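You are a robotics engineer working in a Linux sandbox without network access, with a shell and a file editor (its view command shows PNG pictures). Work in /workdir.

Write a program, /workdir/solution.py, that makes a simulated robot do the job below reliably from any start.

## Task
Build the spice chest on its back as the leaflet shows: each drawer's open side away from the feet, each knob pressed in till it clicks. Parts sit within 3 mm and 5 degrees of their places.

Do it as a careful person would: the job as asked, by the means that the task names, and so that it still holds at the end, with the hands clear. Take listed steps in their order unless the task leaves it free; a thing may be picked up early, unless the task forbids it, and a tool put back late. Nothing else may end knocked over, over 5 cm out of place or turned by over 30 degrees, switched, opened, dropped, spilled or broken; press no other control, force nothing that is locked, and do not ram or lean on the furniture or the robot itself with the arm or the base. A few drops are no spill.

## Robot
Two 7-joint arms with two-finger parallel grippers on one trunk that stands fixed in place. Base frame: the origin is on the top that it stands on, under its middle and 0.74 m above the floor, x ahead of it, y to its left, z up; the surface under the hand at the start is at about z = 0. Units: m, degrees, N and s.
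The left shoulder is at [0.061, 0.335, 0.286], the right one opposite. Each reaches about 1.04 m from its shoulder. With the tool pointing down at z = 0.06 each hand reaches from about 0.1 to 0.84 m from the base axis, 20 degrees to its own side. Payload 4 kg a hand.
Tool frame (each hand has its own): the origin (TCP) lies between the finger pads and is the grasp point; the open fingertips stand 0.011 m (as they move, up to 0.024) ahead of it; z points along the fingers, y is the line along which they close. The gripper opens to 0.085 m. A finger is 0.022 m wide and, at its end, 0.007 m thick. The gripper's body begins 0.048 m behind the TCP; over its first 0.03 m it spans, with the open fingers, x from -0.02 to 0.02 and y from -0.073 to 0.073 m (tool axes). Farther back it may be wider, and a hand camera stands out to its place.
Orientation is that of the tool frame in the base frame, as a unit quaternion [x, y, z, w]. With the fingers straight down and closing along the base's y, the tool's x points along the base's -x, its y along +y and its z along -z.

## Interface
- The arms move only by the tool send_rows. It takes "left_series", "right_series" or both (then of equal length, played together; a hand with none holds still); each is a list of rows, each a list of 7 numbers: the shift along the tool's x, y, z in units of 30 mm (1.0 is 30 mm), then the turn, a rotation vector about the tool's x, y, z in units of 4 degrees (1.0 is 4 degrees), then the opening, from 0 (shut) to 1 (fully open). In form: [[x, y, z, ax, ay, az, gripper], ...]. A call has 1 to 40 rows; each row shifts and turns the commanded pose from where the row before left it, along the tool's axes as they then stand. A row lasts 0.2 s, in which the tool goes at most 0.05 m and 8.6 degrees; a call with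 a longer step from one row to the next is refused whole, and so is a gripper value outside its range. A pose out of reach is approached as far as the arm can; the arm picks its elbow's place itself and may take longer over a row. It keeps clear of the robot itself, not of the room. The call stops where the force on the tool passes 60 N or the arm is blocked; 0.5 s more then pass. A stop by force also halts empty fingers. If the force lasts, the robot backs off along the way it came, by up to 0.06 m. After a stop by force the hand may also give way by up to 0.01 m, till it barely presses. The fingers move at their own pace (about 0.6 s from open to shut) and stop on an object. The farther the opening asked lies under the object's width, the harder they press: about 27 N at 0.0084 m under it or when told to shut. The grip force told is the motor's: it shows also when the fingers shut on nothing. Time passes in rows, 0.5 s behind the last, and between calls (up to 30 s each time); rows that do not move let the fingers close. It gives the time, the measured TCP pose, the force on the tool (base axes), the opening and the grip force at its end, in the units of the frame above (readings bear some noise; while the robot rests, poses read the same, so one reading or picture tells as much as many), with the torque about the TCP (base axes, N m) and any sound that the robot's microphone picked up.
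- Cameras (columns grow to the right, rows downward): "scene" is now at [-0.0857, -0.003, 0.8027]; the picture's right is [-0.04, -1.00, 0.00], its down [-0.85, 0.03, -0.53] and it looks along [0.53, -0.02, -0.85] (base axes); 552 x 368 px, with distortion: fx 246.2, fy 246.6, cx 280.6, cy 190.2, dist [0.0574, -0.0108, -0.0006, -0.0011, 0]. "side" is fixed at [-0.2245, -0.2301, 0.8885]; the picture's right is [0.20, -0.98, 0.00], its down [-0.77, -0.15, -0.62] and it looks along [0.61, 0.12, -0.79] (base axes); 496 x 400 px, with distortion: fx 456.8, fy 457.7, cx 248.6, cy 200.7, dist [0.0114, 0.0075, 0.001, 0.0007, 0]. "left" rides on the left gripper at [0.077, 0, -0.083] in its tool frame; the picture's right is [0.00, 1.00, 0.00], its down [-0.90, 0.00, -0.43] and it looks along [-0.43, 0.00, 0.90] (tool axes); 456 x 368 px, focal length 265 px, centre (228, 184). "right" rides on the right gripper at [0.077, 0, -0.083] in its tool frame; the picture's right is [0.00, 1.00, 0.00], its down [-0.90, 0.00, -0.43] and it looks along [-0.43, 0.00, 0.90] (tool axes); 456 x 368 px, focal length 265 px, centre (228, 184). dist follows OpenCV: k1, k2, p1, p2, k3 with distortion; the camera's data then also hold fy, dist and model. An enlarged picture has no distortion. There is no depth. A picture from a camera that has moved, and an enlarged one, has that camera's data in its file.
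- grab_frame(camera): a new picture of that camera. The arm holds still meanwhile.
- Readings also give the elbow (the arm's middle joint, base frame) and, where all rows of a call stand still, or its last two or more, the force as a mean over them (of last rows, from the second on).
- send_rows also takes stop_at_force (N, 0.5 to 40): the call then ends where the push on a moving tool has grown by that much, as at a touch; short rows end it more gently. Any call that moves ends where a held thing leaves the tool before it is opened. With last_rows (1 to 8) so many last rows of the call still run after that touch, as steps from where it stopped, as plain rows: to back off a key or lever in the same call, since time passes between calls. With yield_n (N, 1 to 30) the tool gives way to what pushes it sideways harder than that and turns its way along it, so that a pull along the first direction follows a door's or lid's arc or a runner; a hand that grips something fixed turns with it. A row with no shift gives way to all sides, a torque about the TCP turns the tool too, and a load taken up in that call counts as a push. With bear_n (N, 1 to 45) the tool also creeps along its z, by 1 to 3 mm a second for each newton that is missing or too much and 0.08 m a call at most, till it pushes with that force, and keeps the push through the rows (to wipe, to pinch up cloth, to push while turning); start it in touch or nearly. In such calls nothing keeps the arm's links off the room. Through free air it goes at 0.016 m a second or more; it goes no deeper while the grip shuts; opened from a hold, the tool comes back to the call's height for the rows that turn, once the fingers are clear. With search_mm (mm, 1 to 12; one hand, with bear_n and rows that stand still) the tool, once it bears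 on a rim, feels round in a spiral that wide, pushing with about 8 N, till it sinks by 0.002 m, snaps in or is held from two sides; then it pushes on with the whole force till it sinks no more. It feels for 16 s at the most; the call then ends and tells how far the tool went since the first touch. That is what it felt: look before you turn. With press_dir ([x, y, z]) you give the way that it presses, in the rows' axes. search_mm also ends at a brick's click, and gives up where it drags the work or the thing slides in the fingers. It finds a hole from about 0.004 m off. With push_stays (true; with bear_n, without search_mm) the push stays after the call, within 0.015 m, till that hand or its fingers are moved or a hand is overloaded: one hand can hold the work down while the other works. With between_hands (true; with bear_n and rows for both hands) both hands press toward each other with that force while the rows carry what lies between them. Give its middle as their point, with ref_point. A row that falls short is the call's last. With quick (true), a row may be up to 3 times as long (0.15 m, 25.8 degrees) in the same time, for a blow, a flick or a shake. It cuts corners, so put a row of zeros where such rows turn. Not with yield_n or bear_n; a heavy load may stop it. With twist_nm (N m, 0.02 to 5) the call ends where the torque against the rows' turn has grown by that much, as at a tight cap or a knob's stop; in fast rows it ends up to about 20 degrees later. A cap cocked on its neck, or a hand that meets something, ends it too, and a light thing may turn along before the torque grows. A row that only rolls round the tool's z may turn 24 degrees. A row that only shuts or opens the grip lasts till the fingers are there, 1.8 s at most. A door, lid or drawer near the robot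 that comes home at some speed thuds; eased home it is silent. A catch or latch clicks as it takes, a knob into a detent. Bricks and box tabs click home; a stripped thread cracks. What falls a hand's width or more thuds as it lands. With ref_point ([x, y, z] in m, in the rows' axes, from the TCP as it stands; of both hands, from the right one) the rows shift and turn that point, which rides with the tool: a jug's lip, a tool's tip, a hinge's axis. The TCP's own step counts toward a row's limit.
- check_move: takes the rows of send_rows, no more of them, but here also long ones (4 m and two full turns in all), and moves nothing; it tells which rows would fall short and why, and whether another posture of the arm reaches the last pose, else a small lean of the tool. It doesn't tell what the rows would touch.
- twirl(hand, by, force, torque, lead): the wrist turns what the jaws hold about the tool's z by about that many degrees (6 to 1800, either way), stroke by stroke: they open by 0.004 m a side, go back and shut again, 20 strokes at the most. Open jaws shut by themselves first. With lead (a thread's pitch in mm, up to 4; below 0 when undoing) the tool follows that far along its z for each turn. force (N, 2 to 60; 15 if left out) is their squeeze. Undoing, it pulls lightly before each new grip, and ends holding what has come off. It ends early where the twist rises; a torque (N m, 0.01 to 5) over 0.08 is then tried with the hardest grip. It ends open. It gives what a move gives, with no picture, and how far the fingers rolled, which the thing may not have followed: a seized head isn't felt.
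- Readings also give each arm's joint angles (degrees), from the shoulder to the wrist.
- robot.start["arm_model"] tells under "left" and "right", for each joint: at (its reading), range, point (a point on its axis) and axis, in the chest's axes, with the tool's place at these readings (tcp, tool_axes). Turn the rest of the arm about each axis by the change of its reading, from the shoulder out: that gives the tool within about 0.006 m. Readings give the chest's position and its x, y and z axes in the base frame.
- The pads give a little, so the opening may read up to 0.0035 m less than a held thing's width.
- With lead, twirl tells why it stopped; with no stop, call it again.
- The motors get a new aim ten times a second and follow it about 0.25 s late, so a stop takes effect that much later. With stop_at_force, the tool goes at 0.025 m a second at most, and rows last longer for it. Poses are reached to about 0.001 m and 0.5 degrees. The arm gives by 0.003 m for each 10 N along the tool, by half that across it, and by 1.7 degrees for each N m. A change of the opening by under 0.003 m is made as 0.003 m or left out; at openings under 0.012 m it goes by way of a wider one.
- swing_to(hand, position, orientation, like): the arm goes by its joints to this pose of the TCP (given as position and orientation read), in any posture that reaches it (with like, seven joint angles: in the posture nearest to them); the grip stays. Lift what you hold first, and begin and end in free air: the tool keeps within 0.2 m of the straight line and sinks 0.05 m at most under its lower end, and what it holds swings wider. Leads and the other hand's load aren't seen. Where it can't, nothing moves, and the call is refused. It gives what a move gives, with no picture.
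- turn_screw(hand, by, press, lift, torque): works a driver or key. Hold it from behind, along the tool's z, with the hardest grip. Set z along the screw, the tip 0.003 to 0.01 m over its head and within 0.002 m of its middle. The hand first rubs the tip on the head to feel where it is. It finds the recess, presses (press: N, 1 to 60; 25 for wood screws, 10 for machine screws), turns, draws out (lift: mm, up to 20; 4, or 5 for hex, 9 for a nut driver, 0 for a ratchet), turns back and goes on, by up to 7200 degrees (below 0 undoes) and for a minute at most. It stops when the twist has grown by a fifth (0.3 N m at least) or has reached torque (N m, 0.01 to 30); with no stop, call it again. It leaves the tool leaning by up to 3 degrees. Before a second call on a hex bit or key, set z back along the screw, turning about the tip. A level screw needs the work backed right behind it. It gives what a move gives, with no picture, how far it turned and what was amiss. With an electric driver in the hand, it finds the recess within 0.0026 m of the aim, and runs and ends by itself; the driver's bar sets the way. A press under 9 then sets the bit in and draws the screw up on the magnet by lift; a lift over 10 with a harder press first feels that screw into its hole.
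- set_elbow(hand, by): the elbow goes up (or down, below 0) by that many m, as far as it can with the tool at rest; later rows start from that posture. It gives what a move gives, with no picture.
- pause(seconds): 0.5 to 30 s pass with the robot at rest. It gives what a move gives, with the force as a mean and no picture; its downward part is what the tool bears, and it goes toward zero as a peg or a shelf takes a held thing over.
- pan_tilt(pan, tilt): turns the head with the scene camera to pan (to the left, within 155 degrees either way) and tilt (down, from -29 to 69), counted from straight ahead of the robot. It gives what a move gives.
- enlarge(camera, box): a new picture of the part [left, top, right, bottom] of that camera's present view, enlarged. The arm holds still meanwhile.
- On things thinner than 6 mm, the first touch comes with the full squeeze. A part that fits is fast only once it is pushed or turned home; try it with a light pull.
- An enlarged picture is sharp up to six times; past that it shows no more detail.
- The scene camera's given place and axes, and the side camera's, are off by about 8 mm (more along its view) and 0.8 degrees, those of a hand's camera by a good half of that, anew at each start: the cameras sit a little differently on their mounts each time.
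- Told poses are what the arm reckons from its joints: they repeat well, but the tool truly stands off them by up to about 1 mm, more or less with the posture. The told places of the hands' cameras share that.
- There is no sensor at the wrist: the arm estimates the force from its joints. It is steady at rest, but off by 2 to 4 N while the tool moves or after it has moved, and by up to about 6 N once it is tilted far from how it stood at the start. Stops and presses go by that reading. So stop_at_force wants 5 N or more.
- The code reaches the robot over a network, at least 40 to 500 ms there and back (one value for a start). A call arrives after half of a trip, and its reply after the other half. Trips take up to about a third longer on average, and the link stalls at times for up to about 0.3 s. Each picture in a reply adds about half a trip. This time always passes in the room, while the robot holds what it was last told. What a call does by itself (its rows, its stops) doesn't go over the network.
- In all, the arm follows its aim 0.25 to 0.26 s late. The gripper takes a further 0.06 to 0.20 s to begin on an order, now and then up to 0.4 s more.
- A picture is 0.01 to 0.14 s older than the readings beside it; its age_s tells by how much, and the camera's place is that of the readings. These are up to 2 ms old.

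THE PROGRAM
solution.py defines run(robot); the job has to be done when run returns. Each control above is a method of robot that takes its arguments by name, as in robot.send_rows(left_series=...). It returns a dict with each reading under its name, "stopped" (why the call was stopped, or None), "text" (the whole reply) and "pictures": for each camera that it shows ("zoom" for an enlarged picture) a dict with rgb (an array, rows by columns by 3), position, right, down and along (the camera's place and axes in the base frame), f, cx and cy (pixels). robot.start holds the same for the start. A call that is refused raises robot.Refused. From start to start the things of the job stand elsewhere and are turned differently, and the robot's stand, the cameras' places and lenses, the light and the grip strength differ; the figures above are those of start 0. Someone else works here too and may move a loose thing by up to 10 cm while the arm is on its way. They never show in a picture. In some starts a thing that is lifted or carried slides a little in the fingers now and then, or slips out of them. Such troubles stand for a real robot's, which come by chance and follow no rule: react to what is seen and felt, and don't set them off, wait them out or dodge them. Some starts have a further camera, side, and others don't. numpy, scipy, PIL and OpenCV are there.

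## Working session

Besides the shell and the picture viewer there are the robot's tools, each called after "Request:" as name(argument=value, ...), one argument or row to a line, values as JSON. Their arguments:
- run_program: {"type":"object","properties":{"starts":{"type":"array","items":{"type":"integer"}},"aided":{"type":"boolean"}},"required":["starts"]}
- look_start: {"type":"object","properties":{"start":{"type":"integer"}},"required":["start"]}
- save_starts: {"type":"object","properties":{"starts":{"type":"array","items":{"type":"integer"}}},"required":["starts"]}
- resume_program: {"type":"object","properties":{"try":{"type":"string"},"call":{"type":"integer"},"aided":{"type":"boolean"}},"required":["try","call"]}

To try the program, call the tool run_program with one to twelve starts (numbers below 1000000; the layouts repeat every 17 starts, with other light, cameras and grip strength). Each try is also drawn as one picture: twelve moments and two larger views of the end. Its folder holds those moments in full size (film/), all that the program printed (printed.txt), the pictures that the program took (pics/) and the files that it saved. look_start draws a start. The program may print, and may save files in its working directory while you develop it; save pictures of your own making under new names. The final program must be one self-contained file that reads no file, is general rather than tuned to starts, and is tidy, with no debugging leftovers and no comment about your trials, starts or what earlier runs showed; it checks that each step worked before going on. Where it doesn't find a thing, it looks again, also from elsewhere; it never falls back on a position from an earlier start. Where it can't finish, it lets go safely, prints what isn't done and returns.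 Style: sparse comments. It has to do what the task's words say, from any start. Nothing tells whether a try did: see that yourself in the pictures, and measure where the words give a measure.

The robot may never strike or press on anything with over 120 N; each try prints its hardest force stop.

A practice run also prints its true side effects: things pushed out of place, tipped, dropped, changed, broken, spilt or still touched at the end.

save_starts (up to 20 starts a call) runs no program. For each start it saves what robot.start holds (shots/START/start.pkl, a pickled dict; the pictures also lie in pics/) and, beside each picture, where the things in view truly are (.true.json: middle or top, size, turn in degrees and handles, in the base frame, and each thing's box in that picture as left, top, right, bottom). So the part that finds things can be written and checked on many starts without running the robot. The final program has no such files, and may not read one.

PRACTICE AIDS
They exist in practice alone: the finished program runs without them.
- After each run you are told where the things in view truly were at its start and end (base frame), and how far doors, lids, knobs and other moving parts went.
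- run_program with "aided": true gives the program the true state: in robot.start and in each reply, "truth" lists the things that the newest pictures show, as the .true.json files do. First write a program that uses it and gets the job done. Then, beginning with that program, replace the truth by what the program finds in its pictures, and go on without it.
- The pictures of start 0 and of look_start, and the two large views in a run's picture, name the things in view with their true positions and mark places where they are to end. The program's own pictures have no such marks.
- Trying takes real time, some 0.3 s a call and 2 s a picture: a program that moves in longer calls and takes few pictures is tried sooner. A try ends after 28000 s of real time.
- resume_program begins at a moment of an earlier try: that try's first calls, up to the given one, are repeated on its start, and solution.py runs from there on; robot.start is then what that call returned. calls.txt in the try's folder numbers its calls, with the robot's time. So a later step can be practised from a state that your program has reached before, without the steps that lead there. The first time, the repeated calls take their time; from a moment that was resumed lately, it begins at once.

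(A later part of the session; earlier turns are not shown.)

```bash
cd /workdir && cat src/f_find.py src/g_survey.py
```

```text
# ---------------------------------------------------------------- telling the parts

def lock_on(T, view, span):
    """The carcass in one picture of a camera whose place is known only roughly."""
    best = (T, 0.0)
    for rise in (0, 0.006, -0.006, 0.012, -0.012, 0.018, -0.018):
        guess = shift(*unit(view.T[:3, 3] - T[:3, 3]) * rise) @ T
        best = max(best, fit(CARCASS, slide(CARCASS, guess, [view], span=span), [view], reach=0.004, doubt=UNCALIBRATED),
                   key=lambda found: found[1])
        if best[1] > 0.9:
            break
    return best


def find_carcass(view, plan):
    matches = plan.matches(plan.votes([view], 'red', (0.01, 0.08)), 0.095, 0.095, 0.5, ring=0.016)
    fits = [lock_on(T @ spin('z', yaw), view, 0.012) for _, T in matches[:2] for yaw in (0, 90, 180, 270)]
    return max(fits, key=lambda found: found[1], default=(None, 0.0))


def calibrate(T, views, doubt=ON_TABLE):
    """Finds how a camera sits on its mount from its pictures of the carcass, and the carcass's pose."""
    locks = [(view, *lock_on(T, view, 0.024)) for view in views]
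    pairs = [(view, observe(CARCASS, own, view, (), 0.001)) for view, own, share in locks if share > 0.8]
    if len(pairs) < min(3, len(views)):
        return T, 0.0
    T = adjust(T, T, pairs, doubt, [views[0].camera], rounds=15)[0]
    return fit(CARCASS, levelled(T), [view for view, _ in pairs], (), 0.002, doubt, [views[0].camera])


def find_easel(view):
    """Searches for the pose at which the leaflet's ten drawings stand out from the paper beside them."""
    drawings = list(itertools.product((0.128, 0.218), (-0.15, -0.05, 0.05, 0.15))) + [(0.046, -0.1), (0.046, 0.1)]
    probes = apply(LEAN, [(x, y + aside, 0) for aside in (0, -0.05, 0.05) for x, y in drawings])
    red, yellow, _ = view.chroma()
    warmth = cv2.GaussianBlur(red + yellow, (0, 0), 0.008 * view.f)
    spots = np.stack(np.meshgrid(np.arange(0.1, 0.9, 0.012), np.arange(-0.6, 0.7, 0.012), 0), -1).reshape(-1, 3)
    best = (0.0, None)
    for yaw in range(-120, 121, 3):
        pixels = view.project(spots[:, None] + apply(spin('z', yaw), probes))
        on, left, right = view.sample(warmth, pixels).reshape(len(spots), 3, -1).swapaxes(0, 1)
        scores = np.clip((on - np.maximum(left, right)) / 0.2, -1, 1).mean(1)
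        if scores.max() > best[0]:
            best = (scores.max(), flat(*spots[scores.argmax(), :2], yaw))
    if best[0] < 0.4:
        return None, best[0]
    return fit(EASEL, best[1], [view], reach=0.008, doubt=(0.006, 0.006, 0.003, 0.005, 0.005, 0.02))[0], best[0]


def settle(shape, T, views, boxes, span=0.008):
    return fit(shape, slide(shape, T, views, boxes, span), views, boxes, reach=0.003, slack=0.0008)


def apart(things, least):
    """The things, best first, without those that lie on a better one."""
    kept = []
    for thing in things:
        if all(other.shape.bounds.moved(other.T).distance(thing.middle) > least for other in kept):
            kept.append(thing)
    return kept


def find_holes(view, boxes, plan):
    """Dark spots in cream faces at the height of a standing drawer: rows of x, y and how dark."""
    pixels = view.project(np.dstack([plan.xy, np.full(plan.xy.shape[:2], DEPTH)]))
    light = cv2.GaussianBlur(view.sample(view.chroma()[2], pixels), (0, 0), 0.0015 / plan.cell)
    cream = view.sample((view.colour('cream') * view.mask(boxes)).astype(np.float32), pixels)
    n = round(0.011 / plan.cell)
    ring = cv2.circle(np.zeros((2 * n + 1, 2 * n + 1), np.uint8), (n, n), n, 1)
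    dark = (cv2.erode(light, ring) - light) * (cv2.erode(cream, ring) > 0.5)
    spots = (dark > 0.2) & (dark == cv2.dilate(dark, np.ones_like(ring)))
    return np.c_[plan.xy[spots], dark[spots]]


def find_drawers(views, boxes, plan):
    """Tries each kind of drawer round each hole, the plainest views first."""
    holes = [(view, x, y) for view in views for x, y, _ in find_holes(view, boxes, plan)]
    holes.sort(key=lambda hole: -hole[0].f * hole[0].T[2, 3] / norm(hole[0].T[:3, 3] - (*hole[1:], DEPTH)) ** 2)
    found = []
    for view, x, y in holes[:60]:
        if all(share < 0.85 or shape.bounds.moved(T).distance((x, y, 0.04)) > 0 for shape, T, share in found):
            for shape in DRAWERS:
                poses = np.array([flat(x, y, yaw) @ shift(-shape.holes[0]) for yaw in range(0, 360, 3)])
                T = sharpest(shape, poses, [view], boxes, 0.003, above=DEPTH - 0.002)
                T, share = settle(shape, T, [view], boxes, 0.005)
                if share > 0.65 and view.sees(apply(T, shape.points), boxes).mean() > 0.6:
                    found.append((shape, T, share))
    found.sort(key=lambda each: -each[2] - 0.1 * (each[0] is LONG_DRAWER))
    return apart([Thing(shape, T) for shape, T, _ in found], 0.01)


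def find_green(shape, views, boxes, plan):
    votes = plan.votes(views, 'green or red' if shape is RACK else 'green', (0.019,), boxes)
    votes = cv2.morphologyEx(votes, cv2.MORPH_CLOSE, np.ones((4, 4)))
    for _, T in plan.matches(votes, *shape.half[:2], 0.3)[:1]:
        return Thing(shape, settle(shape, T, views, boxes, 0.012)[0])


def find_boards(rack, views, boxes):
    """Two of the rack's three slots hold a shelf, and the other one holds the dividers."""
    slots = [rack @ shift(0, y, FLOOR) for y in (-0.042, 0, 0.042)]
    shelves = [settle(DOUBLE_SHELF, T, views, boxes) for T in slots]
    order = np.argsort([share for _, share in shelves])
    found = [(DOUBLE_SHELF, *shelves[i]) for i in order[1:]]
    boxes = boxes + [DOUBLE_SHELF.bounds.moved(T) for _, T, _ in found]
    pairs = [[(shape, *settle(shape, slots[order[0]] @ shift(x), views, boxes))
              for shape, x in ((WIDE_DIVIDER, -aside), (NARROW_DIVIDER, aside))] for aside in (-0.045, 0.045)]
    found += max(pairs, key=lambda pair: pair[0][2] + pair[1][2])
    return [Thing(shape, T) for shape, T, _ in found], min(share for _, _, share in found)


def face_steps(thing, side, view, boxes, places, heights):
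    """The steps in brightness at upright lines on one long face, or None if the view does not show it."""
    eye = apply(inv(thing.T), view.T[:3, 3]) - (0, side * thing.shape.half[1], np.mean(heights))
    if side * unit(eye)[1] < 0.15 or abs(eye[0]) > 1.2 * abs(eye[1]) + 0.02:
        return None
    light, steps = view.chroma()[2], []
    for place in places:
        x, z = np.meshgrid(place + np.linspace(-0.003, 0.003, 13), np.linspace(*heights, 12))
        X = apply(thing.T, np.dstack([x, np.full(x.shape, side * thing.shape.half[1]), z]))
        rows = view.sees(X.reshape(-1, 3), boxes).reshape(x.shape).all(1)
        if rows.sum() < 5:
            return None
        profile = view.sample(light, view.project(X[rows]))
        steps.append(abs(np.median(profile[:, 5:] - profile[:, :-5], axis=0)).max())
    return steps


def grooved(shelf, side, view, boxes):
    steps = face_steps(shelf, side, view, boxes, (-0.0045, 0.0045), (0.05, 0.075))
    return steps and sum(steps) / 2


def hollow(drawer, side, view, boxes):
    a = drawer.shape.half[0] - 0.0065
    steps = face_steps(drawer, side, view, boxes, (-a, a), (0.025, 0.062))
    return steps and sum(steps) / 2


def lying(x, y, yaw):
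    """A knob on the top, its peg pointing along yaw."""
    return flat(x, y, yaw, 0.0104) @ spin('y', -78)


def find_knobs(views, boxes):
    found = []
    for view in views:
        count, labels, stats, centres = cv2.connectedComponentsWithStats(view.colour('brown') * view.mask(boxes))
        for label, spot in zip(range(1, count), view.onto(centres[1:], 0.01)):
            scale = view.f / apply(inv(view.T), spot)[2]
            if 2.2e-4 < stats[label, 4] / scale ** 2 < 7.5e-4 and (AREA[:2] < spot[:2]).all() and (spot[:2] < AREA[2:]).all():
                blob = (labels == label).astype(np.uint8)
                depth = cv2.distanceTransform(blob, cv2.DIST_L2, 5)
                head = np.argwhere(depth > 0.85 * depth.max()).mean(0)[::-1]
                pixels = np.argwhere(blob)[:, ::-1]
                far = norm(pixels - head, axis=1)
                head, tip = view.onto([head], 0.0104)[0], view.onto([pixels[far > 0.85 * far.max()].mean(0)], 0.005)[0]
                T, share = fit(KNOB, lying(*head[:2], heading(tip - head)), [view], boxes, 0.003, LYING)
                if share > 0.6:
                    found.append((share + min(scale, 3000) / 1e4, Thing(KNOB, T)))
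    return apart([knob for _, knob in sorted(found, key=lambda each: -each[0])], 0.003)


# ---------------------------------------------------------------- finding the kit

QUARTERS = [Box.between((x0, y0, 0), (x1, y1, 0.09)).corners()
            for x0, x1 in ((-0.1, 0.42), (0.36, 0.95)) for y0, y1 in ((-0.45, 0.12), (0.06, 0.66))]
LOOKOUTS = [(0, -0.12), (0, 0.12), (0.2, 0.25), (0.2, -0.22), (0.15, 0.55), (0.45, 0.45), (0.45, 0.15), (0.45, -0.12),
            (0.4, -0.42), (0.75, -0.25), (0.8, 0.05), (0.72, 0.35), (0.22, 0), (0.1, -0.52), (-0.08, 0.5)]


class Surveyor(Rig):
    def begin(self):
        """Finds the carcass and the leaflet, and learns how the cameras sit on their mounts."""
        for arm in self.arms:
            self.move(arm, raised(arm.T, max(0.36 - arm.T[2, 3], 0)))
        for arm in self.arms:
            self.park(arm)
        pan = self.robot.start['head pan, tilt'][0]
        for aside, tilt in ((0, 56), (-15, 52), (15, 60)):
            self.call('pan_tilt', pan=pan + aside, tilt=tilt)
            self.call('pause', seconds=0.5)
            whole = self.look('scene')
            whole.camera.learn_tint([whole])
            easel, _ = find_easel(whole)
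            chest, share = find_carcass(whole, Plan(cell=0.004))
            if easel is not None and share > 0.6:
                break
        else:
            raise Trouble('the carcass or the leaflet is not to be seen')
        self.easel, self.chest = Thing(EASEL, easel), Thing(CARCASS, levelled(chest))
        self.things, self.unknown = [self.easel, self.chest], [ANYTHING]
        close = self.look('scene', CARCASS.bounds.moved(chest).corners(0.02))
        views = [self.look('scene', corners) for corners in QUARTERS]
        for arm in self.arms[::-1]:
            views += self.circle(arm)
            for x, y in ((0.65, 0.13), (0.25, 0.15), (0.25, 0.45)) if arm.side > 0 else ((0.65, -0.12), (0.25, -0.2)):
                views += self.overlook((x, y, 0), 0.45, [arm])
        calibrate(self.chest.T, [close], FIXED)
        self.easel.T = fit(EASEL, levelled(easel), views, reach=0.012, doubt=(0.01, 0.01, 0.001, 0.005, 0.005, 0.03))[0]
        return views

    def circle(self, arm):
        """Calibrates the hand's camera on the carcass, with the hand turned, leant and set off in several ways."""
        target = apply(self.chest.T, (0, 0, RIM))
        ways = [(-10, 0), (20, 0.08), (-10, 0), (20, -0.08)]
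        options = []
        for lean, aside in ways:
            poses = [[T @ shift(y=aside)] for T in viewpoints(target, [0.25], [lean], range(0, 360, 15))]
            options.append([Q[0] for Q in self.postures(arm, poses, FULL_OPENING) if Q is not None])
        views = []
        for spread in (2.4, 1.6):
            for own, roll in zip(options, np.linspace(-spread, spread, 4) * (1 if arm.q[6] < 0 else -1)):
                misfit = lambda q: abs(q[6] - roll) + abs(q[2]) + 0.7 * all(q is not other for other in own)
                self.travel(arm, min(sum(options, []), key=misfit))
                views.append(self.look(arm.name, CARCASS.bounds.moved(self.chest.T).corners(0.025)))
            T, share = calibrate(self.chest.T, views)
            if share > 0.8:
                self.chest.T = levelled(T)
                views[0].camera.learn_tint(views, self.boxes())
                return views
        raise Trouble(f'the {arm.name} camera does not make out the carcass')

    def overlook(self, target, distance, arms=None):
        poses = viewpoints(target, [distance], [0, 15, 30, 45])
        arm = self.visit(poses, arms, penalties=np.repeat([0, 1, 2, 4], len(poses) // 4))
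        return [self.look(arm.name)] if arm else []

    def face(self, thing, side, around, height, steep):
        """A close picture of one long face of a thing, or None if no hand's camera can see it."""
        shape, yaw = thing.shape, heading(thing.T[:3, 0])
        probes = apply(thing.T, [(x * min(shape.half[0], 0.03), side * shape.half[1], height) for x in (-1, 1)])
        boxes, poses, penalties = self.boxes(thing), [], []
        for lean, turn in itertools.product((steep, steep - 10, steep + 15, -steep + 8), range(-45, 46, 15)):
            T = viewpoints(probes.mean(0), [0.23], [lean], [yaw - 90 * side * np.sign(lean) + turn])[0]
            if not any(box.hides(apply(T, CAMERA[:3, 3]), probes).any() for box in boxes):
                poses.append(T)
                penalties.append(abs(turn) / 20 + (lean != steep))
        arm = self.visit(poses, penalties=penalties)
        return arm and self.look(arm.name, around.corners(0.012))

    def loose(self, *shapes):
        return [thing for thing in self.things if thing.shape in shapes and thing.seat is None]

    def notice(self, views):
        """Takes note of the drawers and knobs in the views that are not yet known."""
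        if sum(thing.shape in DRAWERS for thing in self.things) < 5:
            self.things += find_drawers(views, self.boxes(), Plan(cell=0.002))
        self.things += find_knobs(views, self.boxes())

    def hunt(self, what, found, near=None):
        """Looks from one place after another till the test is met."""
        spots = LOOKOUTS if near is None else [near[:2]] + sorted(LOOKOUTS, key=lambda spot: norm(spot - near[:2]))
        unknown, self.unknown = self.unknown, [ANYTHING]
        try:
            for spot in spots:
                if not found():
                    self.notice(self.overlook((*spot, 0), 0.36))
        finally:
            self.unknown = unknown
        if not found():
            raise Trouble(f'{what} is not to be found')

    def find_rack(self, views):
        """Finds the rack and tells the boards in it."""
        rack = find_green(RACK, views, self.boxes(), Plan())
        for spot in [None] * 3 + LOOKOUTS:
            views = self.overlook(rack.middle if rack else (*(spot or LOOKOUTS[-3]), 0), 0.33)
            rack = find_green(RACK, views, self.boxes(), Plan()) if views else None
            if rack:
                boards, share = find_boards(rack.T, views, self.boxes() + rack.boxes())
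                if share > 0.5:
                    self.things += [rack] + boards
                    return self.tell_shelves(rack)
        raise Trouble('the rack with its boards is not to be found')

    def tell_shelves(self, rack):
        """The shelf with a plain face has a single groove; its frame is turned to face the groove."""
        shelves = self.loose(SINGLE_SHELF, DOUBLE_SHELF)
        for shelf, side in itertools.product(sorted(shelves, key=lambda each: norm(each.middle - rack.middle)), (1, -1)):
            view = self.face(shelf, side, shelf.shape.bounds.moved(shelf.T), 0.06, 24)
            if view:
                T, share = settle(shelf.shape, levelled(shelf.T, FLOOR), [view], self.boxes(shelf), 0.006)
                depth = grooved(Thing(shelf.shape, T), side, view, self.boxes(shelf))
                self.log('groove', side, share, depth)
                if share > 0.6 and depth is not None and depth < 0.08:
                    shelf.shape, shelf.T = SINGLE_SHELF, T @ spin('z', 180 * (side > 0))
                    return
        raise Trouble('the shelves cannot be told apart')

    def tell_drawer(self, drawer):
        """Checks the drawer's kind and turns its frame to face the open side; False if it is not there."""
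        base = self.busy.base - drawer.middle
        first = 1 if drawer.T[:3, 1] @ base > 0 else -1
        for steep, side in itertools.product((32, 50), (first, -first)):
            view = self.face(drawer, side, drawer.shape.bounds.moved(drawer.T), 0.04, steep)
            if view:
                boxes = self.boxes(drawer)
                kinds = [LONG_DRAWER] if drawer.shape is LONG_DRAWER else [DEEP_DRAWER, SHALLOW_DRAWER]
                fits = [(*settle(shape, levelled(drawer.T), [view], boxes), shape) for shape in kinds]
                T, share, shape = max(fits, key=lambda each: each[1])
                if share < 0.7:
                    return False
                drawer.shape, drawer.T = shape, T
                depth = hollow(drawer, side, view, boxes)
                self.log('hollow', shape.name, side, share, depth)
                if depth is not None and not 0.06 < depth < 0.15:
                    drawer.T, drawer.known = T @ spin('z', 180 * ((side > 0) != (depth > 0.1))), True
                    return True
        raise Trouble(f'the open side of a {drawer.shape.name} is not to be seen')

    def take_stock(self):
        views = self.begin()
        self.things += find_drawers(views, self.boxes(), Plan(cell=0.002))
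        block = find_green(BLOCK, views, self.boxes(), Plan())
        self.things += [block] if block else []
        self.find_rack(views)
        self.things += find_knobs(views, self.boxes())
        self.hunt('a drawer', lambda: len(self.loose(*DRAWERS)) >= 5)
        self.unknown = []
        corners = [thing.middle for thing in self.things] + [arm.base for arm in self.arms]
        self.ground = cv2.convexHull(np.array(corners)[:, :2].astype(np.float32))
```

```bash
cd /workdir && cat src/h_grip.py src/i_build.py
```

```text
# ---------------------------------------------------------------- choosing how to take a part

Grip = collections.namedtuple('Grip', 'cost T hold width opening rough', defaults=(False,))
HOVER = 0.06
RELEASE = 0.007


def upright_grips(shape):
    """Grips on the top of a standing part; each with the tool's pose in the part's frame."""
    depth = 0.02 if shape in BOARDS else 0.015
    for yaw, pitch, roll, offset in itertools.product((0, 90, 180, 270), (0, 15, -15, 30, -30, 45, -45), (0, 10, -10),
                                                      (0, 0.03, -0.03, 0.05, -0.05)):
        span, width = shape.half[1::-1] * (1, 2) if yaw % 180 else shape.half[:2] * (1, 2)
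        if width < 0.08 and (not offset or span > 0.08) and not (roll and (shape in BOARDS or yaw % 180)):
            sine = np.sin(np.radians(pitch))
            tip = spin('z', yaw) @ shift(0.008 * sine - offset, 0, DEPTH - depth + 0.003 * abs(sine))
            T, unrolled = (tip @ facing(0, pitch, angle) @ shift(z=-fingertip(width)) for angle in (roll, 0))
            cost = abs(pitch) / 15 + abs(roll) / 2 + abs(offset) / 0.006 + 2 * bool(yaw % 180)
            yield Grip(cost, T, inv(unrolled), width, min(width + (0.03 if roll else 0.02), FULL_OPENING))


def knob_grips():
    """Grips on a lying knob. Those that show its peg to the camera can set it in; the rough ones only shift it."""
    across = itertools.product((48, 40, 55, 32, 15, 0, -20, -40), (0, 8, -8, 15, -15), [0])
    skewed = itertools.product((0, 15, -15, 30, -30, 45, -45), (0, 14, -14), (20, -20, 40, -40, 65, -65, 90))
    for (lean, roll, skew), flip in itertools.product(list(across) + list(skewed), (0, 180)):
        (sine, rolled, skewing), low = abs(np.sin(np.radians((lean, roll, skew)))), 0.005 * np.clip(lean / 25, -1, 1)
        ahead = (0.0084 - (0.011 - abs(low)) * sine - 0.02 * rolled) / np.cos(np.radians(lean))
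        width = 0.02 + 0.012 * skewing
        if ahead > 0.0025:
            T = spin('y', 78) @ shift(0.009 * skewing ** 2) @ facing(180 + skew, -lean, roll * bool(skew))
            T = T @ shift(low, 0, min(ahead, 0.008) - fingertip(width)) @ spin('z', flip)
            rough = bool(skew or flip or lean < 30)
            cost = abs(roll) / 6 + (4 + abs(lean) / 30 + 2 * skewing if rough else abs(lean - 48) / 20)
            yield Grip(cost, spin('z', 0 if skew else roll) @ T, inv(T), width, width + 0.014, rough)


def grips_of(shape):
    return list(knob_grips() if shape is KNOB else upright_grips(shape))


def lift_of(shape):
    return 0.045 if shape is KNOB else 0.115


def alike(shape, T):
    """The poses in which the part looks the same."""
    turns = range(0, 360, 15) if shape is KNOB else (0, 180) if shape in BOARDS[1:] else (0,)
    return [T @ spin('z', turn) for turn in turns]


class Planner(Surveyor):
    def reachable(self, arm, thing, pairs, left_out=()):
        """For each pair of a pose of the part and a grip, the posture from which to take it, or None."""
        found, lift = [None] * len(pairs), lift_of(thing.shape)
        for opening in {grip.opening for _, grip in pairs}:
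            chosen = [i for i, (_, grip) in enumerate(pairs) if grip.opening == opening]
            tools = [pairs[i][0] @ pairs[i][1].T for i in chosen]
            paths = [[T @ shift(z=-HOVER), T @ shift(z=-HOVER / 2), T, raised(T, lift / 2), raised(T, lift)] for T in tools]
            for i, Q in zip(chosen, self.postures(arm, paths, opening, left_out)):
                found[i] = None if Q is None else Q[0]
        return found

    def picks(self, thing):
        grips, picks = grips_of(thing.shape), []
        T = lying(*thing.T[:2, 3], heading(-thing.T[:3, 2])) if thing.shape is KNOB else thing.T
        for arm in self.arms:
            for grip, q in zip(grips, self.reachable(arm, thing, [(T, grip) for grip in grips])):
                if q is not None:
                    picks.append((grip.cost + strain(q) + 0.5 * (arm is not self.busy), arm, grip, q))
        return sorted(picks, key=lambda pick: pick[0])

    def shortfall(self, thing, tool, width):
        """How far above its place the hand has to let go of the part for want of room, or None if too far."""
        hand = hand_spheres(width + RELEASE)
        rises = np.arange(0, 0.005 if thing.shape is KNOB else 0.034, 0.002)
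        X = apply(tool, hand[:, :3]) + rises[:, None, None] * (0, 0, 1)
        room = np.min([X[..., 2]] + [box.distance(X) for box in self.boxes(thing)], axis=0) - hand[:, 3] - hand[:, 4]
        return next((rise for rise, least in zip(rises, room.min(1)) if least > 0), None)

    def landings(self, arm, thing, hold, width, goals):
        """The goals to which the part so held can be brought: cost, goal, and the posture above it."""
        options = []
        for goal in goals:
            T = goal @ inv(hold)
            rise = self.shortfall(thing, T, width)
            if rise is not None:
                above = 0.12 - (goal @ thing.shape.bounds.T)[2, 3] + thing.shape.half[2] + 0.045 * (thing.shape is KNOB)
                options.append((rise, goal, [raised(T, above), raised(T, (above + rise) / 2), raised(T, rise)]))
        paths = self.postures(arm, [path for _, _, path in options], width + RELEASE, (thing,)) if options else []
        return sorted(((rise / 0.01 + strain(Q[0]) + 0.1 * abs(Q[0, 6]) + 0.3 * abs(Q[0, 4]), goal, Q[0])
                       for (rise, goal, _), Q in zip(options, paths) if Q is not None), key=lambda each: each[0])

    def direct(self, thing, picks, goals):
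        """The best pick that can also be landed at one of the goals."""
        best, landings = (np.inf, None), {}
        for cost, arm, grip, q in picks:
            if cost < best[0]:
                key = arm, grip.hold.tobytes()
                if key not in landings:
                    landings[key] = self.landings(arm, thing, grip.hold, grip.width, goals)
                for extra, goal, _ in landings[key][:1]:
                    best = min(best, (cost + extra, (arm, grip, q, goal)), key=lambda each: each[0])
        return best

    def free_spots(self, thing):
        """Places on the top, within the ground that the kit covers, with room round them; the roomiest first."""
        spots = np.stack(np.meshgrid(np.arange(0.15, 0.7, 0.03), np.arange(-0.45, 0.6, 0.03), 0.01), -1).reshape(-1, 3)
        spots = spots[[cv2.pointPolygonTest(self.ground, spot[:2].tolist(), False) > 0 for spot in spots]]
        room = np.min([box.distance(spots) for box in self.boxes(thing)] + [norm(spots - arm.base, axis=1) - 0.12
                                                                              for arm in self.arms], axis=0)
        room -= norm(thing.shape.half[:2])
        chosen = []
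        for i in np.argsort(0.1 * norm(spots - self.chest.middle, axis=1) - np.minimum(room, 0.09)):
            if room[i] > 0.025 and all(norm(spots[i] - spot) > 0.08 for spot in chosen):
                chosen.append(spots[i])
        return chosen[:8]

    def stopovers(self, thing, goals):
        """Poses on the top from which the part can be brought to a goal with a good grip."""
        make = lying if thing.shape is KNOB else flat
        poses = [make(x, y, yaw) for x, y, _ in self.free_spots(thing) for yaw in range(0, 360, 45)]
        grips = sorted(grips_of(thing.shape), key=lambda grip: grip.cost)[:3]
        usable = np.zeros(len(poses), bool)
        for arm, grip in itertools.product(self.arms, grips):
            if poses and self.landings(arm, thing, grip.hold, grip.width, goals):
                postures = self.reachable(arm, thing, [(T, grip) for T in poses], (thing,))
                usable |= [q is not None and strain(q) < 0.3 for q in postures]
        return [T for T, good in zip(poses, usable) if good]

    def plan(self, thing, goals):
        """How to take the part, and a stopover on the top if that is wanted to change the grip."""
        stopovers = None
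        for caution in (1.0, 0.5, 0.15):
            for arm in self.arms:
                arm.caution = caution
            picks = self.picks(thing)
            cost, way = self.direct(thing, [pick for pick in picks if not pick[2].rough], goals)
            if way and cost < min(picks[0][0] + 6, 9):
                return way[:3], None
            stopovers = stopovers or self.stopovers(thing, goals)
            other_cost, other = self.direct(thing, picks, stopovers)
            if other and (not way or other_cost < cost - 2 and not thing.relaid):
                return other[:3], other[3]
            if way:
                return way[:3], None
        raise Trouble(f'no hand can take a {thing.shape.name} to its place')


# ---------------------------------------------------------------- building

PEG = 0.009
STEM = 0.016
PECKS = 0.0012 * np.array([(0, 0), (0, 0), (1, 0), (-1, 0), (0, 1), (0, -1), (2, 0), (-2, 0)])


class Builder(Planner):
    def held_boxes(self, arm):
        return [] if arm.held is None else [box.moved(arm.T @ arm.hold) for box in arm.held.shape.boxes]

    def gauge_chest(self, arm, view):
        """Measures the carcass as this hand's camera sees it; what is in it goes along."""
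        boxes = self.boxes(self.chest) + self.held_boxes(arm)
        T = slide(CARCASS, levelled(self.chest.T), [view], boxes, 0.006, 2)
        T, share = fit(CARCASS, T, [view], boxes, 0.002, (0.01, 0.01, 0.0005, 0.001, 0.001, 0.2))
        self.log('chest', share, T)
        if share < 0.55:
            raise Trouble('the carcass is not where it was')
        self.chest.T = T
        for thing in self.things:
            if thing.seat is not None:
                thing.T = T @ thing.seat

    def gauge_hold(self, arm, view):
        """Measures how the part sits in the fingers."""
        shape = arm.held.shape
        if shape is KNOB:
            shape, doubt = PINCHED_KNOB, (0.002, 0.0005, 0.002, 0.01, 0.1, 0.001)
        else:
            doubt = (0.003, 0.003, 0.003, 0.004, 0.03, 0.015)
        T, share = fit(shape, view.tool @ arm.hold, [view], (), 0.002, doubt, slack=0.0004)
        self.log('hold', share, untwist(inv(view.tool @ arm.hold) @ T) * (1000, 1000, 1000, 57, 57, 57))
        arm.hold = inv(view.tool) @ T

    def sight(self, arm, thing):
        """Measures the part from where the hand hovers; False if it is not there."""
        boxes = self.boxes(thing)
        view = self.look(arm.name, thing.shape.bounds.moved(thing.T).corners(0.02))
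        if thing.shape is KNOB:
            knobs = [knob for knob in find_knobs([view], boxes) if norm(knob.middle - thing.middle) < 0.02]
            T, share = (knobs[0].T, 1.0) if knobs else (thing.T, 0.0)
        else:
            T, share = settle(thing.shape, levelled(thing.T, thing.T[2, 3]), [view], boxes, 0.006)
        self.log('sight', share, untwist(inv(thing.T) @ T) * (1000, 1000, 1000, 57, 57, 57))
        if share > 0.6:
            thing.T = T
        return share > 0.6

    def pick(self, arm, thing, grip, q):
        """Takes the part; False if it turned out to stand otherwise than planned for."""
        self.travel(arm, q, grip.opening)
        self.follow(arm, [], rest=1)
        planned = thing.T
        if not self.sight(arm, thing):
            self.things.remove(thing)
            self.log('missing', thing)
            return False
        distance, angle = gap(planned, thing.T)
        if distance > 0.005 or angle > 8:
            return False
        T = thing.T @ grip.T
        self.move(arm, T @ shift(z=-0.035), exact=True)
        reply = self.feel(arm, T)
        if reply['stopped'] and gap(arm.T, T)[0] > 0.002:
            self.move(arm, T @ shift(z=-HOVER))
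            raise Trouble(f'the fingers met something on the way to a {thing.shape.name}')
        self.open(arm, 0)
        self.log('grip', arm.opening, grip.width, untwist(inv(T) @ arm.T) * (1000, 1000, 1000, 57, 57, 57))
        arm.held, arm.hold = thing, grip.hold
        self.move(arm, raised(T, lift_of(thing.shape)))
        return True

    def let_go(self, arm, T):
        """Opens the fingers a little and leaves the part at T."""
        thing, arm.held = arm.held, None
        thing.T = T
        self.open(arm, arm.opening + RELEASE + 0.002)

    def land(self, arm, goals):
        """Brings the held part above the best of the goals, and returns that."""
        landings = self.landings(arm, arm.held, arm.hold, arm.opening, goals)
        if not landings:
            raise Trouble(f'the {arm.name} hand cannot bring the {arm.held.shape.name} to its place')
        self.travel(arm, landings[0][2])
        return landings[0][1]

    def set_down(self, arm, goal):
        self.land(arm, [goal])
        T = goal @ inv(arm.hold)
        self.move(arm, raised(T, 0.015))
        self.feel(arm, T, 6)
        arm.held.relaid = True
        self.let_go(arm, goal)
        self.move(arm, raised(arm.T, 0.05))

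    def slide_in(self, arm, seat):
        thing = arm.held
        view = self.look(arm.name)
        self.gauge_hold(arm, view)
        self.gauge_chest(arm, view)
        T = self.chest.T @ seat @ inv(arm.hold)
        rise = self.shortfall(thing, T, arm.opening)
        self.move(arm, raised(T, DEPTH + 0.005), exact=True)
        self.log('above', arm, seat)
        reply = self.feel(arm, raised(T, rise or -0.002), 12)
        self.log('down', reply['text'], rise, (arm.T[:3, 3] - T[:3, 3]) * 1000, arm.force)
        if arm.T[2, 3] > T[2, 3] + (rise or 0) + 0.003:
            self.move(arm, raised(T, DEPTH + 0.02))
            raise Trouble('blocked')

    def sight_hole(self, arm, hole, view):
        """The camera's place and its line of sight to the middle of the hole."""
        boxes = [box for knob in self.fitted(KNOB) for box in knob.boxes()] + self.held_boxes(arm)
        T = slide(HOLE, hole, [view], boxes, 0.006, 0)
        T, share = fit(HOLE, T, [view], boxes, 0.0015, (0.005, 0.005, 0.001, 1e-5, 1e-5, 1e-5), slack=0.0003)
        self.log('hole', share, (T[:3, 3] - hole[:3, 3]) * 1000)
        if share < 0.6:
            raise Trouble('a hole is not where it should be')
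        return view.T[:3, 3], unit(apply(T, (0, 0, DEPTH)) - view.T[:3, 3])

    def locate_hole(self, hole, sights):
        """Where the lines of sight meet, near the level of the drawers' fronts."""
        weights = [np.eye(3) - np.outer(way, way) for _, way in sights] + [np.diag((0, 0, 0.03))]
        points = [eye for eye, _ in sights] + [(0, 0, RIM)]
        mouth = np.linalg.solve(sum(weights), sum(W @ point for W, point in zip(weights, points)))
        self.log('mouth', mouth * 1000)
        return rigid(hole[:3, :3], mouth - (0, 0, DEPTH))

    def press_in(self, arm, seat):
        """Sets the held knob's peg in its hole and presses till it clicks."""
        hole = self.chest.T @ seat @ shift(z=-DEPTH - STEM)
        close = lambda T, shape: shape.bounds.moved(T).corners(0.005)
        self.gauge_hold(arm, self.look(arm.name, close(arm.T @ arm.hold, KNOB)))
        steep = self.sight_hole(arm, hole, self.look(arm.name, close(hole, HOLE)))
        hole = self.locate_hole(hole, [steep])
        home = lambda: hole @ shift(z=DEPTH + STEM) @ inv(arm.hold)
        for ahead, aside in PECKS:
            self.move(arm, raised(home(), PEG + 0.007))
            self.follow(arm, [], rest=1)
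            view = self.look(arm.name, np.vstack([close(hole, HOLE), close(arm.T @ arm.hold, KNOB)]))
            self.gauge_hold(arm, view)
            hole = self.locate_hole(hole, [steep, self.sight_hole(arm, hole, view)])
            T = shift(*apply(spin('z', heading(steep[1])), (ahead, aside, 0))) @ home()
            for height in (0.003, 0.0015):
                self.follow(arm, line(arm.aim, raised(T, PEG + height), 0.002), rest=1)
                self.log('near', (arm.T[:3, 3] - T[:3, 3]) * 1000)
                arm.aim = blend(arm.aim, arm.T, 0.6)
            self.log('above', arm, seat)
            self.heard = ''
            for force, left in ((6, PEG - 0.0006), (10, PEG - 0.004)):
                if arm.T[2, 3] > T[2, 3] + PEG - 0.004:
                    reply = self.feel(arm, raised(T, 0.002), force, 0.001)
                    self.log('down', reply['text'], (arm.T[:3, 3] - T[:3, 3]) * 1000, arm.force)
                if arm.T[2, 3] > T[2, 3] + left:
                    break
            else:
                for depth in (0.012, 0.004, 0.004):
                    if 'snap' not in self.heard and arm.force[2] < 28:
                        reply = self.feel(arm, raised(arm.T, -depth), 22, 0.001)
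                        self.log('down', reply['text'], (arm.T[:3, 3] - T[:3, 3]) * 1000, arm.force, self.heard)
                self.follow(arm, [raised(arm.T, 0.0005)], rest=1)
                return
        raise Trouble('no hole')

    def insert(self, arm, seat):
        thing = arm.held
        seat = inv(self.chest.T) @ self.land(arm, alike(thing.shape, self.chest.T @ seat))
        self.follow(arm, [], rest=1)
        (self.press_in if thing.shape is KNOB else self.slide_in)(arm, seat)
        self.let_go(arm, self.chest.T @ seat)
        thing.seat = seat
        self.move(arm, raised(arm.T, 0.06))
        self.log('done', arm, seat)

    def fitted(self, *shapes):
        return [thing for thing in self.things if thing.shape in shapes and thing.seat is not None]

    def recover(self):
        for arm in self.arms:
            thing, arm.held = arm.held, None
            if thing:
                self.open(arm, 0.03)
                self.move(arm, raised(arm.T, max(0.2 - arm.T[2, 3], 0.03)))
                self.log('lost', thing, arm)
                if thing.shape in BOARDS:
                    views = self.overlook(thing.middle, 0.3)
                    thing.T, share = settle(thing.shape, thing.T, views, self.boxes(thing), 0.012)
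                    if share < 0.6:
                        raise Trouble('board lost')
                else:
                    self.things.remove(thing)
                    self.last_seen = (arm.T @ arm.hold)[:3, 3]

    def install(self, shape, seat):
        self.last_seen = None
        for _ in range(12):
            if not self.loose(shape):
                self.hunt(f'a {shape.name}', lambda: self.loose(shape), self.last_seen)
            thing = min(self.loose(shape), key=lambda each: (not each.relaid, norm(each.middle - self.chest.middle)))
            self.last_seen = thing.middle
            if shape in DRAWERS and not thing.known:
                if not self.tell_drawer(thing):
                    self.things.remove(thing)
                    self.log('missing', thing)
                continue
            (arm, grip, q), stopover = self.plan(thing, alike(shape, self.chest.T @ seat))
            self.log('plan', shape.name, arm.name, grip.cost, stopover is not None)
            try:
                if self.pick(arm, thing, grip, q):
                    if stopover is None:
                        return self.insert(arm, seat)
                    self.set_down(arm, stopover)
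            except Slipped:
                self.recover()
        raise Trouble(f'a {shape.name} is not in its place')

    def build(self):
        self.take_stock()
        self.finish(0)

    def finish(self, first):
        knobs = [(KNOB, seat @ shift(x, 0, DEPTH + STEM)) for shape, seat in STEPS for x in shape.holes]
        for n, (shape, seat) in list(enumerate(STEPS + knobs))[first:]:
            self.log('step', n)
            self.install(shape, seat)
        for arm in self.arms:
            self.park(arm)
```

```bash
cd /workdir && cat tail_dev.py build.sh lg.sh ed.py vv.py mock.py t_route.py
```

```text
import io, os, pickle, sys, traceback
np.set_printoptions(suppress=True, linewidth=200, precision=2)
SHAPES = {s.name: s for s in (CARCASS, EASEL, KNOB, RACK, BLOCK) + BOARDS + DRAWERS}
class Spy:
    def __init__(s, robot):
        s._r = robot; s.start = dict(robot.start); s.Refused = robot.Refused; s.n = 0; s.last = robot.start
    def __getattr__(s, name):
        def f(**a):
            s.n += 1
            try: reply = getattr(s._r, name)(**a)
            except s.Refused as e:
                s.n -= 1; note('REFUSED', name, str(e)[:200]); raise
            if 'clock' in reply: s.last = reply
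            if reply.get('stopped') or reply.get('heard'): note('  call', s.n, name, brief(reply['text']))
            return reply
        return f
LOG = open('log.txt', 'w')
def note(*a): print(*a, file=LOG, flush=True)
def brief(text): return ' '.join(l for l in text.split('\n') if not l.startswith(('left_', 'right_', 'chest', 'head', 'clock', 'left joints', 'right joints'))).replace('; the commanded pose is now the measured one', '')[:300]
class Dev(Builder):
    views = []; states = {}
    def look(s, *a, **k):
        v = super().look(*a, **k); s.views.append((s.robot.n, v)); return v
    def truth(s, camera):
        tr = s.robot.grab_frame(camera=camera)['truth']; return tr['things'] if isinstance(tr, dict) else tr
    def state(s):
        return dict(things=[(t.shape.name, {k: v for k, v in t.__dict__.items() if k != 'shape'}) for t in s.things], cameras={n: dict(c.__dict__) for n, c in s.cameras.items()},
                    ground=getattr(s, 'ground', None), n=s.robot.n, grips=[a.grip for a in s.arms], busy=s.arms.index(s.busy))
    def log(s, what, *a):
        aided = 'truth' in s.robot.start
        if what == 'step': s.states[a[0]] = pickle.dumps(s.state()); pickle.dump(s.states, open('states.pkl', 'wb'))
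        if what in ('above', 'done'):
            if not aided or not os.path.exists('/workdir/dev_truth'): return
            arm, seat = a
            tr = s.truth(arm.name)
            ch = [t for t in tr if 'carcass' in t['name']]
            if not ch: return
            C = flat(*ch[0]['centre'][:2], ch[0]['yaw']); P = C @ seat
            tr = [t for t in tr if 'carcass' not in t['name']]
            t = max(tr, key=lambda t: t['centre'][2] - 5 * norm(np.array(t['centre'][:2]) - P[:2, 3]))
            a = (t['name'], apply(inv(P), t['centre']) * 1000, (t['yaw'] - heading(P[:3, 0]) + 90) % 180 - 90, t.get('tilt'))
        if what in ('lost', 'missing'):
            th = a[0]; key = th.shape.name
            a = (key, 'was', th.middle * 1000, *([] if len(a) < 2 else ['hand', a[1].T[:3, 3] * 1000]))
            if aided: a += tuple((t['centre'], t['yaw'], t.get('tilt')) for t in s.truth('scene') if key in t['name'])
        if what == 'chest': a = (a[0], a[1][:3, 3] * 1000, heading(a[1][:3, 0]))
        if what == 'down': a = a[1:]
        note(f'[{s.robot.n} {s.robot.last["clock"]:.0f}s]', what, *[round(float(x), 4) if isinstance(x, (float, np.floating)) else x for x in a])
def run(robot):
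    spy = Spy(robot); resumed = robot.start['clock'] > 1
    if resumed:
        folder, step = open('/workdir/dev_resume').read().split()[:2]
        st = pickle.loads(pickle.load(open(f'/workdir/runs/{folder}/states.pkl', 'rb'))[int(step)])
        spy.start['pictures'] = {n: dict(f=1, cx=0, cy=0, rgb=np.zeros((2, 2, 3))) for n in st['cameras']}
    b = Dev(spy)
    try:
        if resumed:
            for n, c in st['cameras'].items(): b.cameras[n].__dict__.update(c)
            for name, d in st['things']:
                t = Thing(SHAPES[name], d['T']); t.__dict__.update(d); b.things.append(t)
            b.easel, b.chest = b.things[:2]; b.unknown = []; b.ground = st['ground']; spy.n = st['n']; b.busy = b.arms[st['busy']]
            for arm, g in zip(b.arms, st['grips']): arm.grip = g
            if os.path.exists('/workdir/dev_hook.py'): exec(open('/workdir/dev_hook.py').read(), globals(), locals())
            b.finish(int(step))
        else:
            b.build()
    except Exception:
        traceback.print_exc(file=LOG); print(traceback.format_exc()[-200:])
    note('calibration', [(untwist(c.mount) * (1000, 1000, 1000, 57, 57, 57)).round(2) for c in b.cameras.values()])
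    pack = lambda k, x: cv2.imencode('.png', np.ascontiguousarray(x))[1] if k == 'rgb' else cv2.imencode('.png', (x * 5000).astype(np.uint16))[1] if k == 'clear' else x
    out = {'views': [(t, {k: pack(k, x) for k, x in v.__dict__.items() if k not in ('image', 'camera', 'fingers')}, v.camera.name, [(b_.T, b_.half) for b_ in v.fingers]) for t, v in b.views]}
    out['cameras'] = {n: c.__dict__ for n, c in b.cameras.items()}
    out['things'] = [(t.shape.name, t.T, t.seat) for t in b.things]
    pickle.dump(out, open('views.pkl', 'wb'))
    print('clock', b.robot.last['clock'], 'calls', b.robot.n, 'pictures', len(b.views))
#!/bin/bash
cd /workdir; cat src/[a-i]_*.py > core.py; cat core.py "$@" > solution.py
#!/bin/bash
# lg.sh folder [pattern]: condensed log
grep -v "^ *[~^]" /workdir/runs/$1/log.txt | sed 's/stopped in row/row/; s/: the force on the tool changed.*//; s/turned walnut//' | grep -E "${2:-.}" | cut -c1-${3:-150}
def sub(path, old, new, count=1):
    path='/workdir/src/'+path if '/' not in path else path
    s=open(path).read(); assert old in s, (path, old[:70]); open(path,'w').write(s.replace(old,new,count))
from core import *
import pickle,glob,sys,time
from PIL import Image
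def loadv(path):
    d=pickle.load(open(path+'/views.pkl','rb')); cams={}
    for n,c in d['cameras'].items():
        cams[n]=Camera.__new__(Camera); cams[n].__dict__.update(c)
    views=[]
    for tag,vd,name,fing in d['views']:
        v=View.__new__(View); v.__dict__.update(vd); v.rgb=cv2.imdecode(vd['rgb'],-1); v.clear=cv2.imdecode(vd['open'],-1).astype(np.float32)*9 if 'open' in vd else cv2.imdecode(vd['clear'],-1).astype(np.float32)/5000
        v.image=cv2.GaussianBlur(v.rgb.astype(np.float32),(0,0),0.7); v.camera=cams[name]; v.fingers=[Box(*b) for b in fing]; v.tag=tag
        views.append(v)
    return d,cams,views
def overlay(v,items,boxes=(),k=2,reach=0.0005,shade=True):
    im=(v.rgb*(.6+.4*v.mask()[...,None]) if shade else v.rgb).astype(np.uint8); im=cv2.resize(im,None,fx=k,fy=k,interpolation=cv2.INTER_CUBIC)
    for shape,T in items:
        o=observe(shape,T,v,boxes,reach)
        if o is None: continue
        px=v.project(apply(T,o[0])); e=abs(((px-o[1])*o[2]).sum(1)); sl=max(0.8,0.0003*v.f/norm(v.T[:3,3]-T[:3,3]))
        for p,ok,ee in zip(px,o[3],e):
            cv2.circle(im,tuple(((p+.5)*k-.5).round().astype(int)),1,(0,255,0) if ok and ee<sl else (255,0,255) if ok else (0,0,255),-1)
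    return im
def sheet(ims,cols,path='/tmp/m.png'):
    h=max(i.shape[0] for i in ims); w=max(i.shape[1] for i in ims); rows=-(-len(ims)//cols)
    out=np.zeros((rows*h,cols*w,3),np.uint8)
    for n,i in enumerate(ims): out[n//cols*h:n//cols*h+i.shape[0],n%cols*w:n%cols*w+i.shape[1]]=i
    Image.fromarray(out).save(path)
import json,os
def truth_of(start):
    out={}
    for f in glob.glob(f'/workdir/shots/{start%17}/pics/*.true.json'):
        for t in json.load(open(f))['things']: out[(t['name'],tuple(t['centre']))]=t
    return list(out.values())
"""Kinematic stand-in: follows rows with min-norm IK; no pictures."""
from core import *
import pickle
class Mock:
    class Refused(Exception): pass
    def __init__(s, start):
        s.start=pickle.load(open(f'/workdir/shots/{start}/start.pkl','rb')); s.arms={n:Arm(n,s.start) for n in ('left','right')}
        for a in s.arms.values(): a.T=a.forward(a.q[None])[0][0]
        s.rows=0; s.swings=0
    def reply(s):
        d={'stopped':None,'text':''}
        for n,a in s.arms.items():
            d.update({n+'_position':a.T[:3,3],n+'_orientation':Rotation.from_matrix(a.T[:3,:3]).as_quat(),n+'_joint angles':np.degrees(a.q),n+'_opening':a.opening,n+'_force':[0,0,0]})
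        return d
    def send_rows(s,**k):
        for n,a in s.arms.items():
            for r in k.get(n+'_series',[]):
                assert norm(r[:3])*.03<=.05 and norm(r[3:6])*4<=8.6
                a.T=a.T@twist(np.r_[np.array(r[:3])*.03,np.radians(np.array(r[3:6])*4)]); a.q=a.solve([a.T],seed=a.q)[0][0]; a.opening=r[6]*.085; s.rows+=1
        return s.reply()
    def swing_to(s,hand,position,orientation,like):
        s.arms[hand].q=np.radians(like); s.swings+=1; return s.reply()
    def pause(s,**k): return s.reply()
    pan_tilt=pause
from t_plan import *
def go(s,m,th,goals):
    out=''
    for _ in range(3):
        try:
            (arm,g,q),stop=s.plan(th,goals)
            s.travel(arm,q,g.opening); T=th.T@g.T; s.move(arm,T); s.open(arm,g.width); arm.held,arm.hold=th,g.hold; s.move(arm,raised(T,lift_of(th.shape)))
            L=s.landings(arm,th,g.hold,g.width,goals if stop is None else [stop]); s.travel(arm,L[0][2]); s.move(arm,raised(L[0][1]@inv(g.hold),.002)); arm.held=None; th.T=L[0][1]; th.relaid=True
            s.move(arm,raised(arm.T,.06))
            out+=f"{arm.name[0]}{g.cost:.0f}{'' if arm.caution==1 else '!'}"
            if stop is None: return th.shape.name[:2]+':'+out
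        except (Trouble,IndexError) as e:
            for a in s.arms: a.held=None
            return f"{th.shape.name[:2]}:{out}FAIL{th.middle[:2].round(3)}({e})"
    return 'LOOP'
def test(st,shuffle=None):
    m,s=world(st); out=[]; t0=time.time()
    if shuffle: shuffle(s)
    s.unknown=[Box.between((0.1, -0.8, 0), (1.2, 0.9, 0.28))]
    for arm in s.arms: s.move(arm, raised(arm.T, max(0.36 - arm.T[2, 3], 0)))
    for arm in s.arms: s.park(arm)
    s.unknown=[]
    steps=STEPS+[(KNOB,seat@shift(x,0,DEPTH+.016)) for shape,seat in STEPS for x in shape.holes]
    for shape,seat in steps:
        if not s.loose(shape): continue
        th=min(s.loose(shape),key=lambda t:norm(t.middle-s.chest.middle)); out.append(go(s,m,th,alike(shape,s.chest.T@seat))); th.seat=seat; th.T=s.chest.T@seat
    print(st,*out,round(time.time()-t0),'s rows',m.rows,flush=True)
if __name__=='__main__':
    for st in map(int,sys.argv[1:]): test(st)
```

Request:
resume_program(
  try="016_start0",
  call=60,
  aided=true,
)

```text
start 0: the program ran to its end; ended at 658 s after 314 calls; force stops 0; side effects: none; picture: runs/017_start0/film.png
truly, at the start (base frame, m): spice chest carcass middle [0.444, 0.035, 0.047], turned 84.0 degrees; single groove shelf middle [0.176, 0.049, 0.046], turned 5.0 degrees; double groove shelf middle [0.172, 0.091, 0.046], turned 5.0 degrees; wide divider middle [0.135, 0.003, 0.046], turned 5.0 degrees; narrow divider middle [0.225, 0.012, 0.046], turned 5.0 degrees; long drawer box middle [0.807, 0.195, 0.04], turned -110.0 degrees; deep drawer box middle [0.681, -0.026, 0.04], turned 61.0 degrees; deep drawer box middle [0.819, -0.051, 0.04], turned 167.0 degrees; shallow drawer box middle [0.641, 0.07, 0.04], turned -178.0 degrees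; shallow drawer box middle [0.655, -0.161, 0.04], turned -10.0 degrees; turned walnut knob middle [0.327, -0.124, 0.008], turned -148.0 degrees; turned walnut knob middle [0.136, -0.179, 0.008], turned -98.0 degrees; turned walnut knob middle [0.404, -0.197, 0.008], turned -27.0 degrees; turned walnut knob middle [0.286, -0.066, 0.008], turned -134.0 degrees; turned walnut knob middle [0.222, 0.157, 0.008], turned -122.0 degrees; turned walnut knob middle [0.096, -0.159, 0.008], turned -6.0 degrees
truly, at the end (base frame, m): spice chest carcass middle [0.444, 0.035, 0.047], turned 84.0 degrees; single groove shelf middle [0.176, 0.049, 0.046], turned 5.0 degrees; double groove shelf middle [0.172, 0.091, 0.046], turned 5.0 degrees; wide divider middle [0.135, 0.003, 0.046], turned 5.0 degrees; narrow divider middle [0.225, 0.012, 0.046], turned 5.0 degrees; long drawer box middle [0.807, 0.195, 0.04], turned -110.0 degrees; deep drawer box middle [0.681, -0.026, 0.04], turned 61.0 degrees; deep drawer box middle [0.819, -0.051, 0.04], turned 167.0 degrees; shallow drawer box middle [0.641, 0.07, 0.04], turned -178.0 degrees; shallow drawer box middle [0.655, -0.159, 0.04], turned -10.0 degrees; turned walnut knob middle [0.328, -0.122, 0.008], turned -150.0 degrees; turned walnut knob middle [0.136, -0.179, 0.008], turned -98.0 degrees; turned walnut knob middle [0.296, -0.209, 0.016], turned -164.0 degrees; turned walnut knob middle [0.286, -0.066, 0.008], turned -134.0 degrees; turned walnut knob middle [0.222, 0.157, 0.008], turned -122.0 degrees; turned walnut knob middle [0.096, -0.159, 0.008], turned -6.0 degrees
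ook.py').read(), globals(), locals())
                                               ~~~~^^^^^^^^^^^^^^^^^^^^^^^^^^^^^^^^^^^^^^^^^^^^^^^^^^^^^^^^^^
  File "<string>", line 25, in <module>
SystemError

clock 658.4 calls 374 pictures 17
```

```bash
cd /workdir && ./lg.sh 017_start0 "TRIAL|now|call" 220; mv dev_hook.py hook_trials.py
```

```text
TRIAL 0 shallow drawer [[-0.0, 0.0, -1.0, 0], [-0.0, 1.0, -0.0, 0], [-0.0, 1.0, 0.0, 0], [0.0, 0.0, 0.0, 0]] 5
  call 82 send_rows row 29 (right hand)
  call 99 send_rows row 6 (left hand): the held thing left the tool
TRIAL 1 knob SLIP 1.7 [ 0.31 -0.2   0.1 ] 21.3
   now ([0.327, -0.124, 0.008], -148.0, 78)
TRIAL 2 shallow drawer [[-1.0, 1.0, -0.0, 0], [-1.0, 1.0, -0.0, 0], [-0.0, 0.0, -0.0, 0], [-1.0, 1.0, -1.0, 0]] 5
TRIAL 3 knob [[-1.0, 0.0, 0.0, 79], [-0.0, -0.0, 1.0, 79], [-1.0, 1.0, 0.0, 79], [-0.0, 2.0, 0.0, 78]] 5
TRIAL 4 shallow drawer [[-1.0, 0.0, -0.0, 0], [-1.0, 0.0, -0.0, 0], [-1.0, 1.0, -1.0, 0], [-1.0, 1.0, -0.0, 0]] 5
TRIAL 5 knob [[-1.0, -0.0, 0.0, 80], [-1.0, -0.0, 1.0, 80], [-1.0, 0.0, 1.0, 80], [-1.0, 0.0, 1.0, 80]] 5
TRIAL 6 shallow drawer [[-1.0, 1.0, -1.0, 0], [0.0, 0.0, -0.0, 0], [-0.0, 1.0, -1.0, 0], [0.0, 1.0, -1.0, 0]] 5
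TRIAL 7 knob [[-1.0, -1.0, -0.0, 79], [-1.0, -1.0, 0.0, 79], [-0.0, -1.0, -0.0, 79], [-1.0, -0.0, 0.0, 79]] 5
TRIAL 8 shallow drawer [[-0.0, 0.0, -1.0, 0], [0.0, 1.0, 0.0, 0], [0.0, 0.0, -1.0, 0], [-0.0, 1.0, -0.0, 0]] 5
TRIAL 9 knob [[-0.0, -0.0, 0.0, 79], [-1.0, -1.0, 0.0, 79], [-1.0, -1.0, -0.0, 79], [-1.0, -1.0, 0.0, 79]] 5
TRIAL 10 shallow drawer [[-0.0, -0.0, -0.0, 0], [-1.0, -0.0, 0.0, 0], [-1.0, 0.0, 0.0, 0], [-0.0, 1.0, -0.0, 0]] 5
TRIAL 11 knob [[-1.0, -1.0, 1.0, 79], [-1.0, -1.0, 1.0, 79], [-1.0, -0.0, 1.0, 79], [-1.0, -1.0, 0.0, 79]] 5
TRIAL 12 shallow drawer [[-0.0, 0.0, 0.0, 0], [-1.0, -0.0, -1.0, 0], [0.0, 1.0, -0.0, 0], [0.0, 1.0, -0.0, 0]] 5
TRIAL 13 knob [[-1.0, -1.0, 1.0, 80], [-1.0, -1.0, 1.0, 80], [-1.0, -0.0, 1.0, 80], [-1.0, -1.0, 1.0, 80]] 5
TRIAL 14 shallow drawer [[-0.0, 1.0, -0.0, 1], [-1.0, 1.0, 1.0, 1], [-0.0, 0.0, 0.0, 1], [-1.0, 1.0, 0.0, 1]] 5
TRIAL 15 knob [[-2.0, -1.0, -0.0, 79], [-1.0, -1.0, 0.0, 79], [-1.0, -1.0, 0.0, 79], [-1.0, -1.0, -0.0, 79]] 5
Traceback (most recent call last):
```

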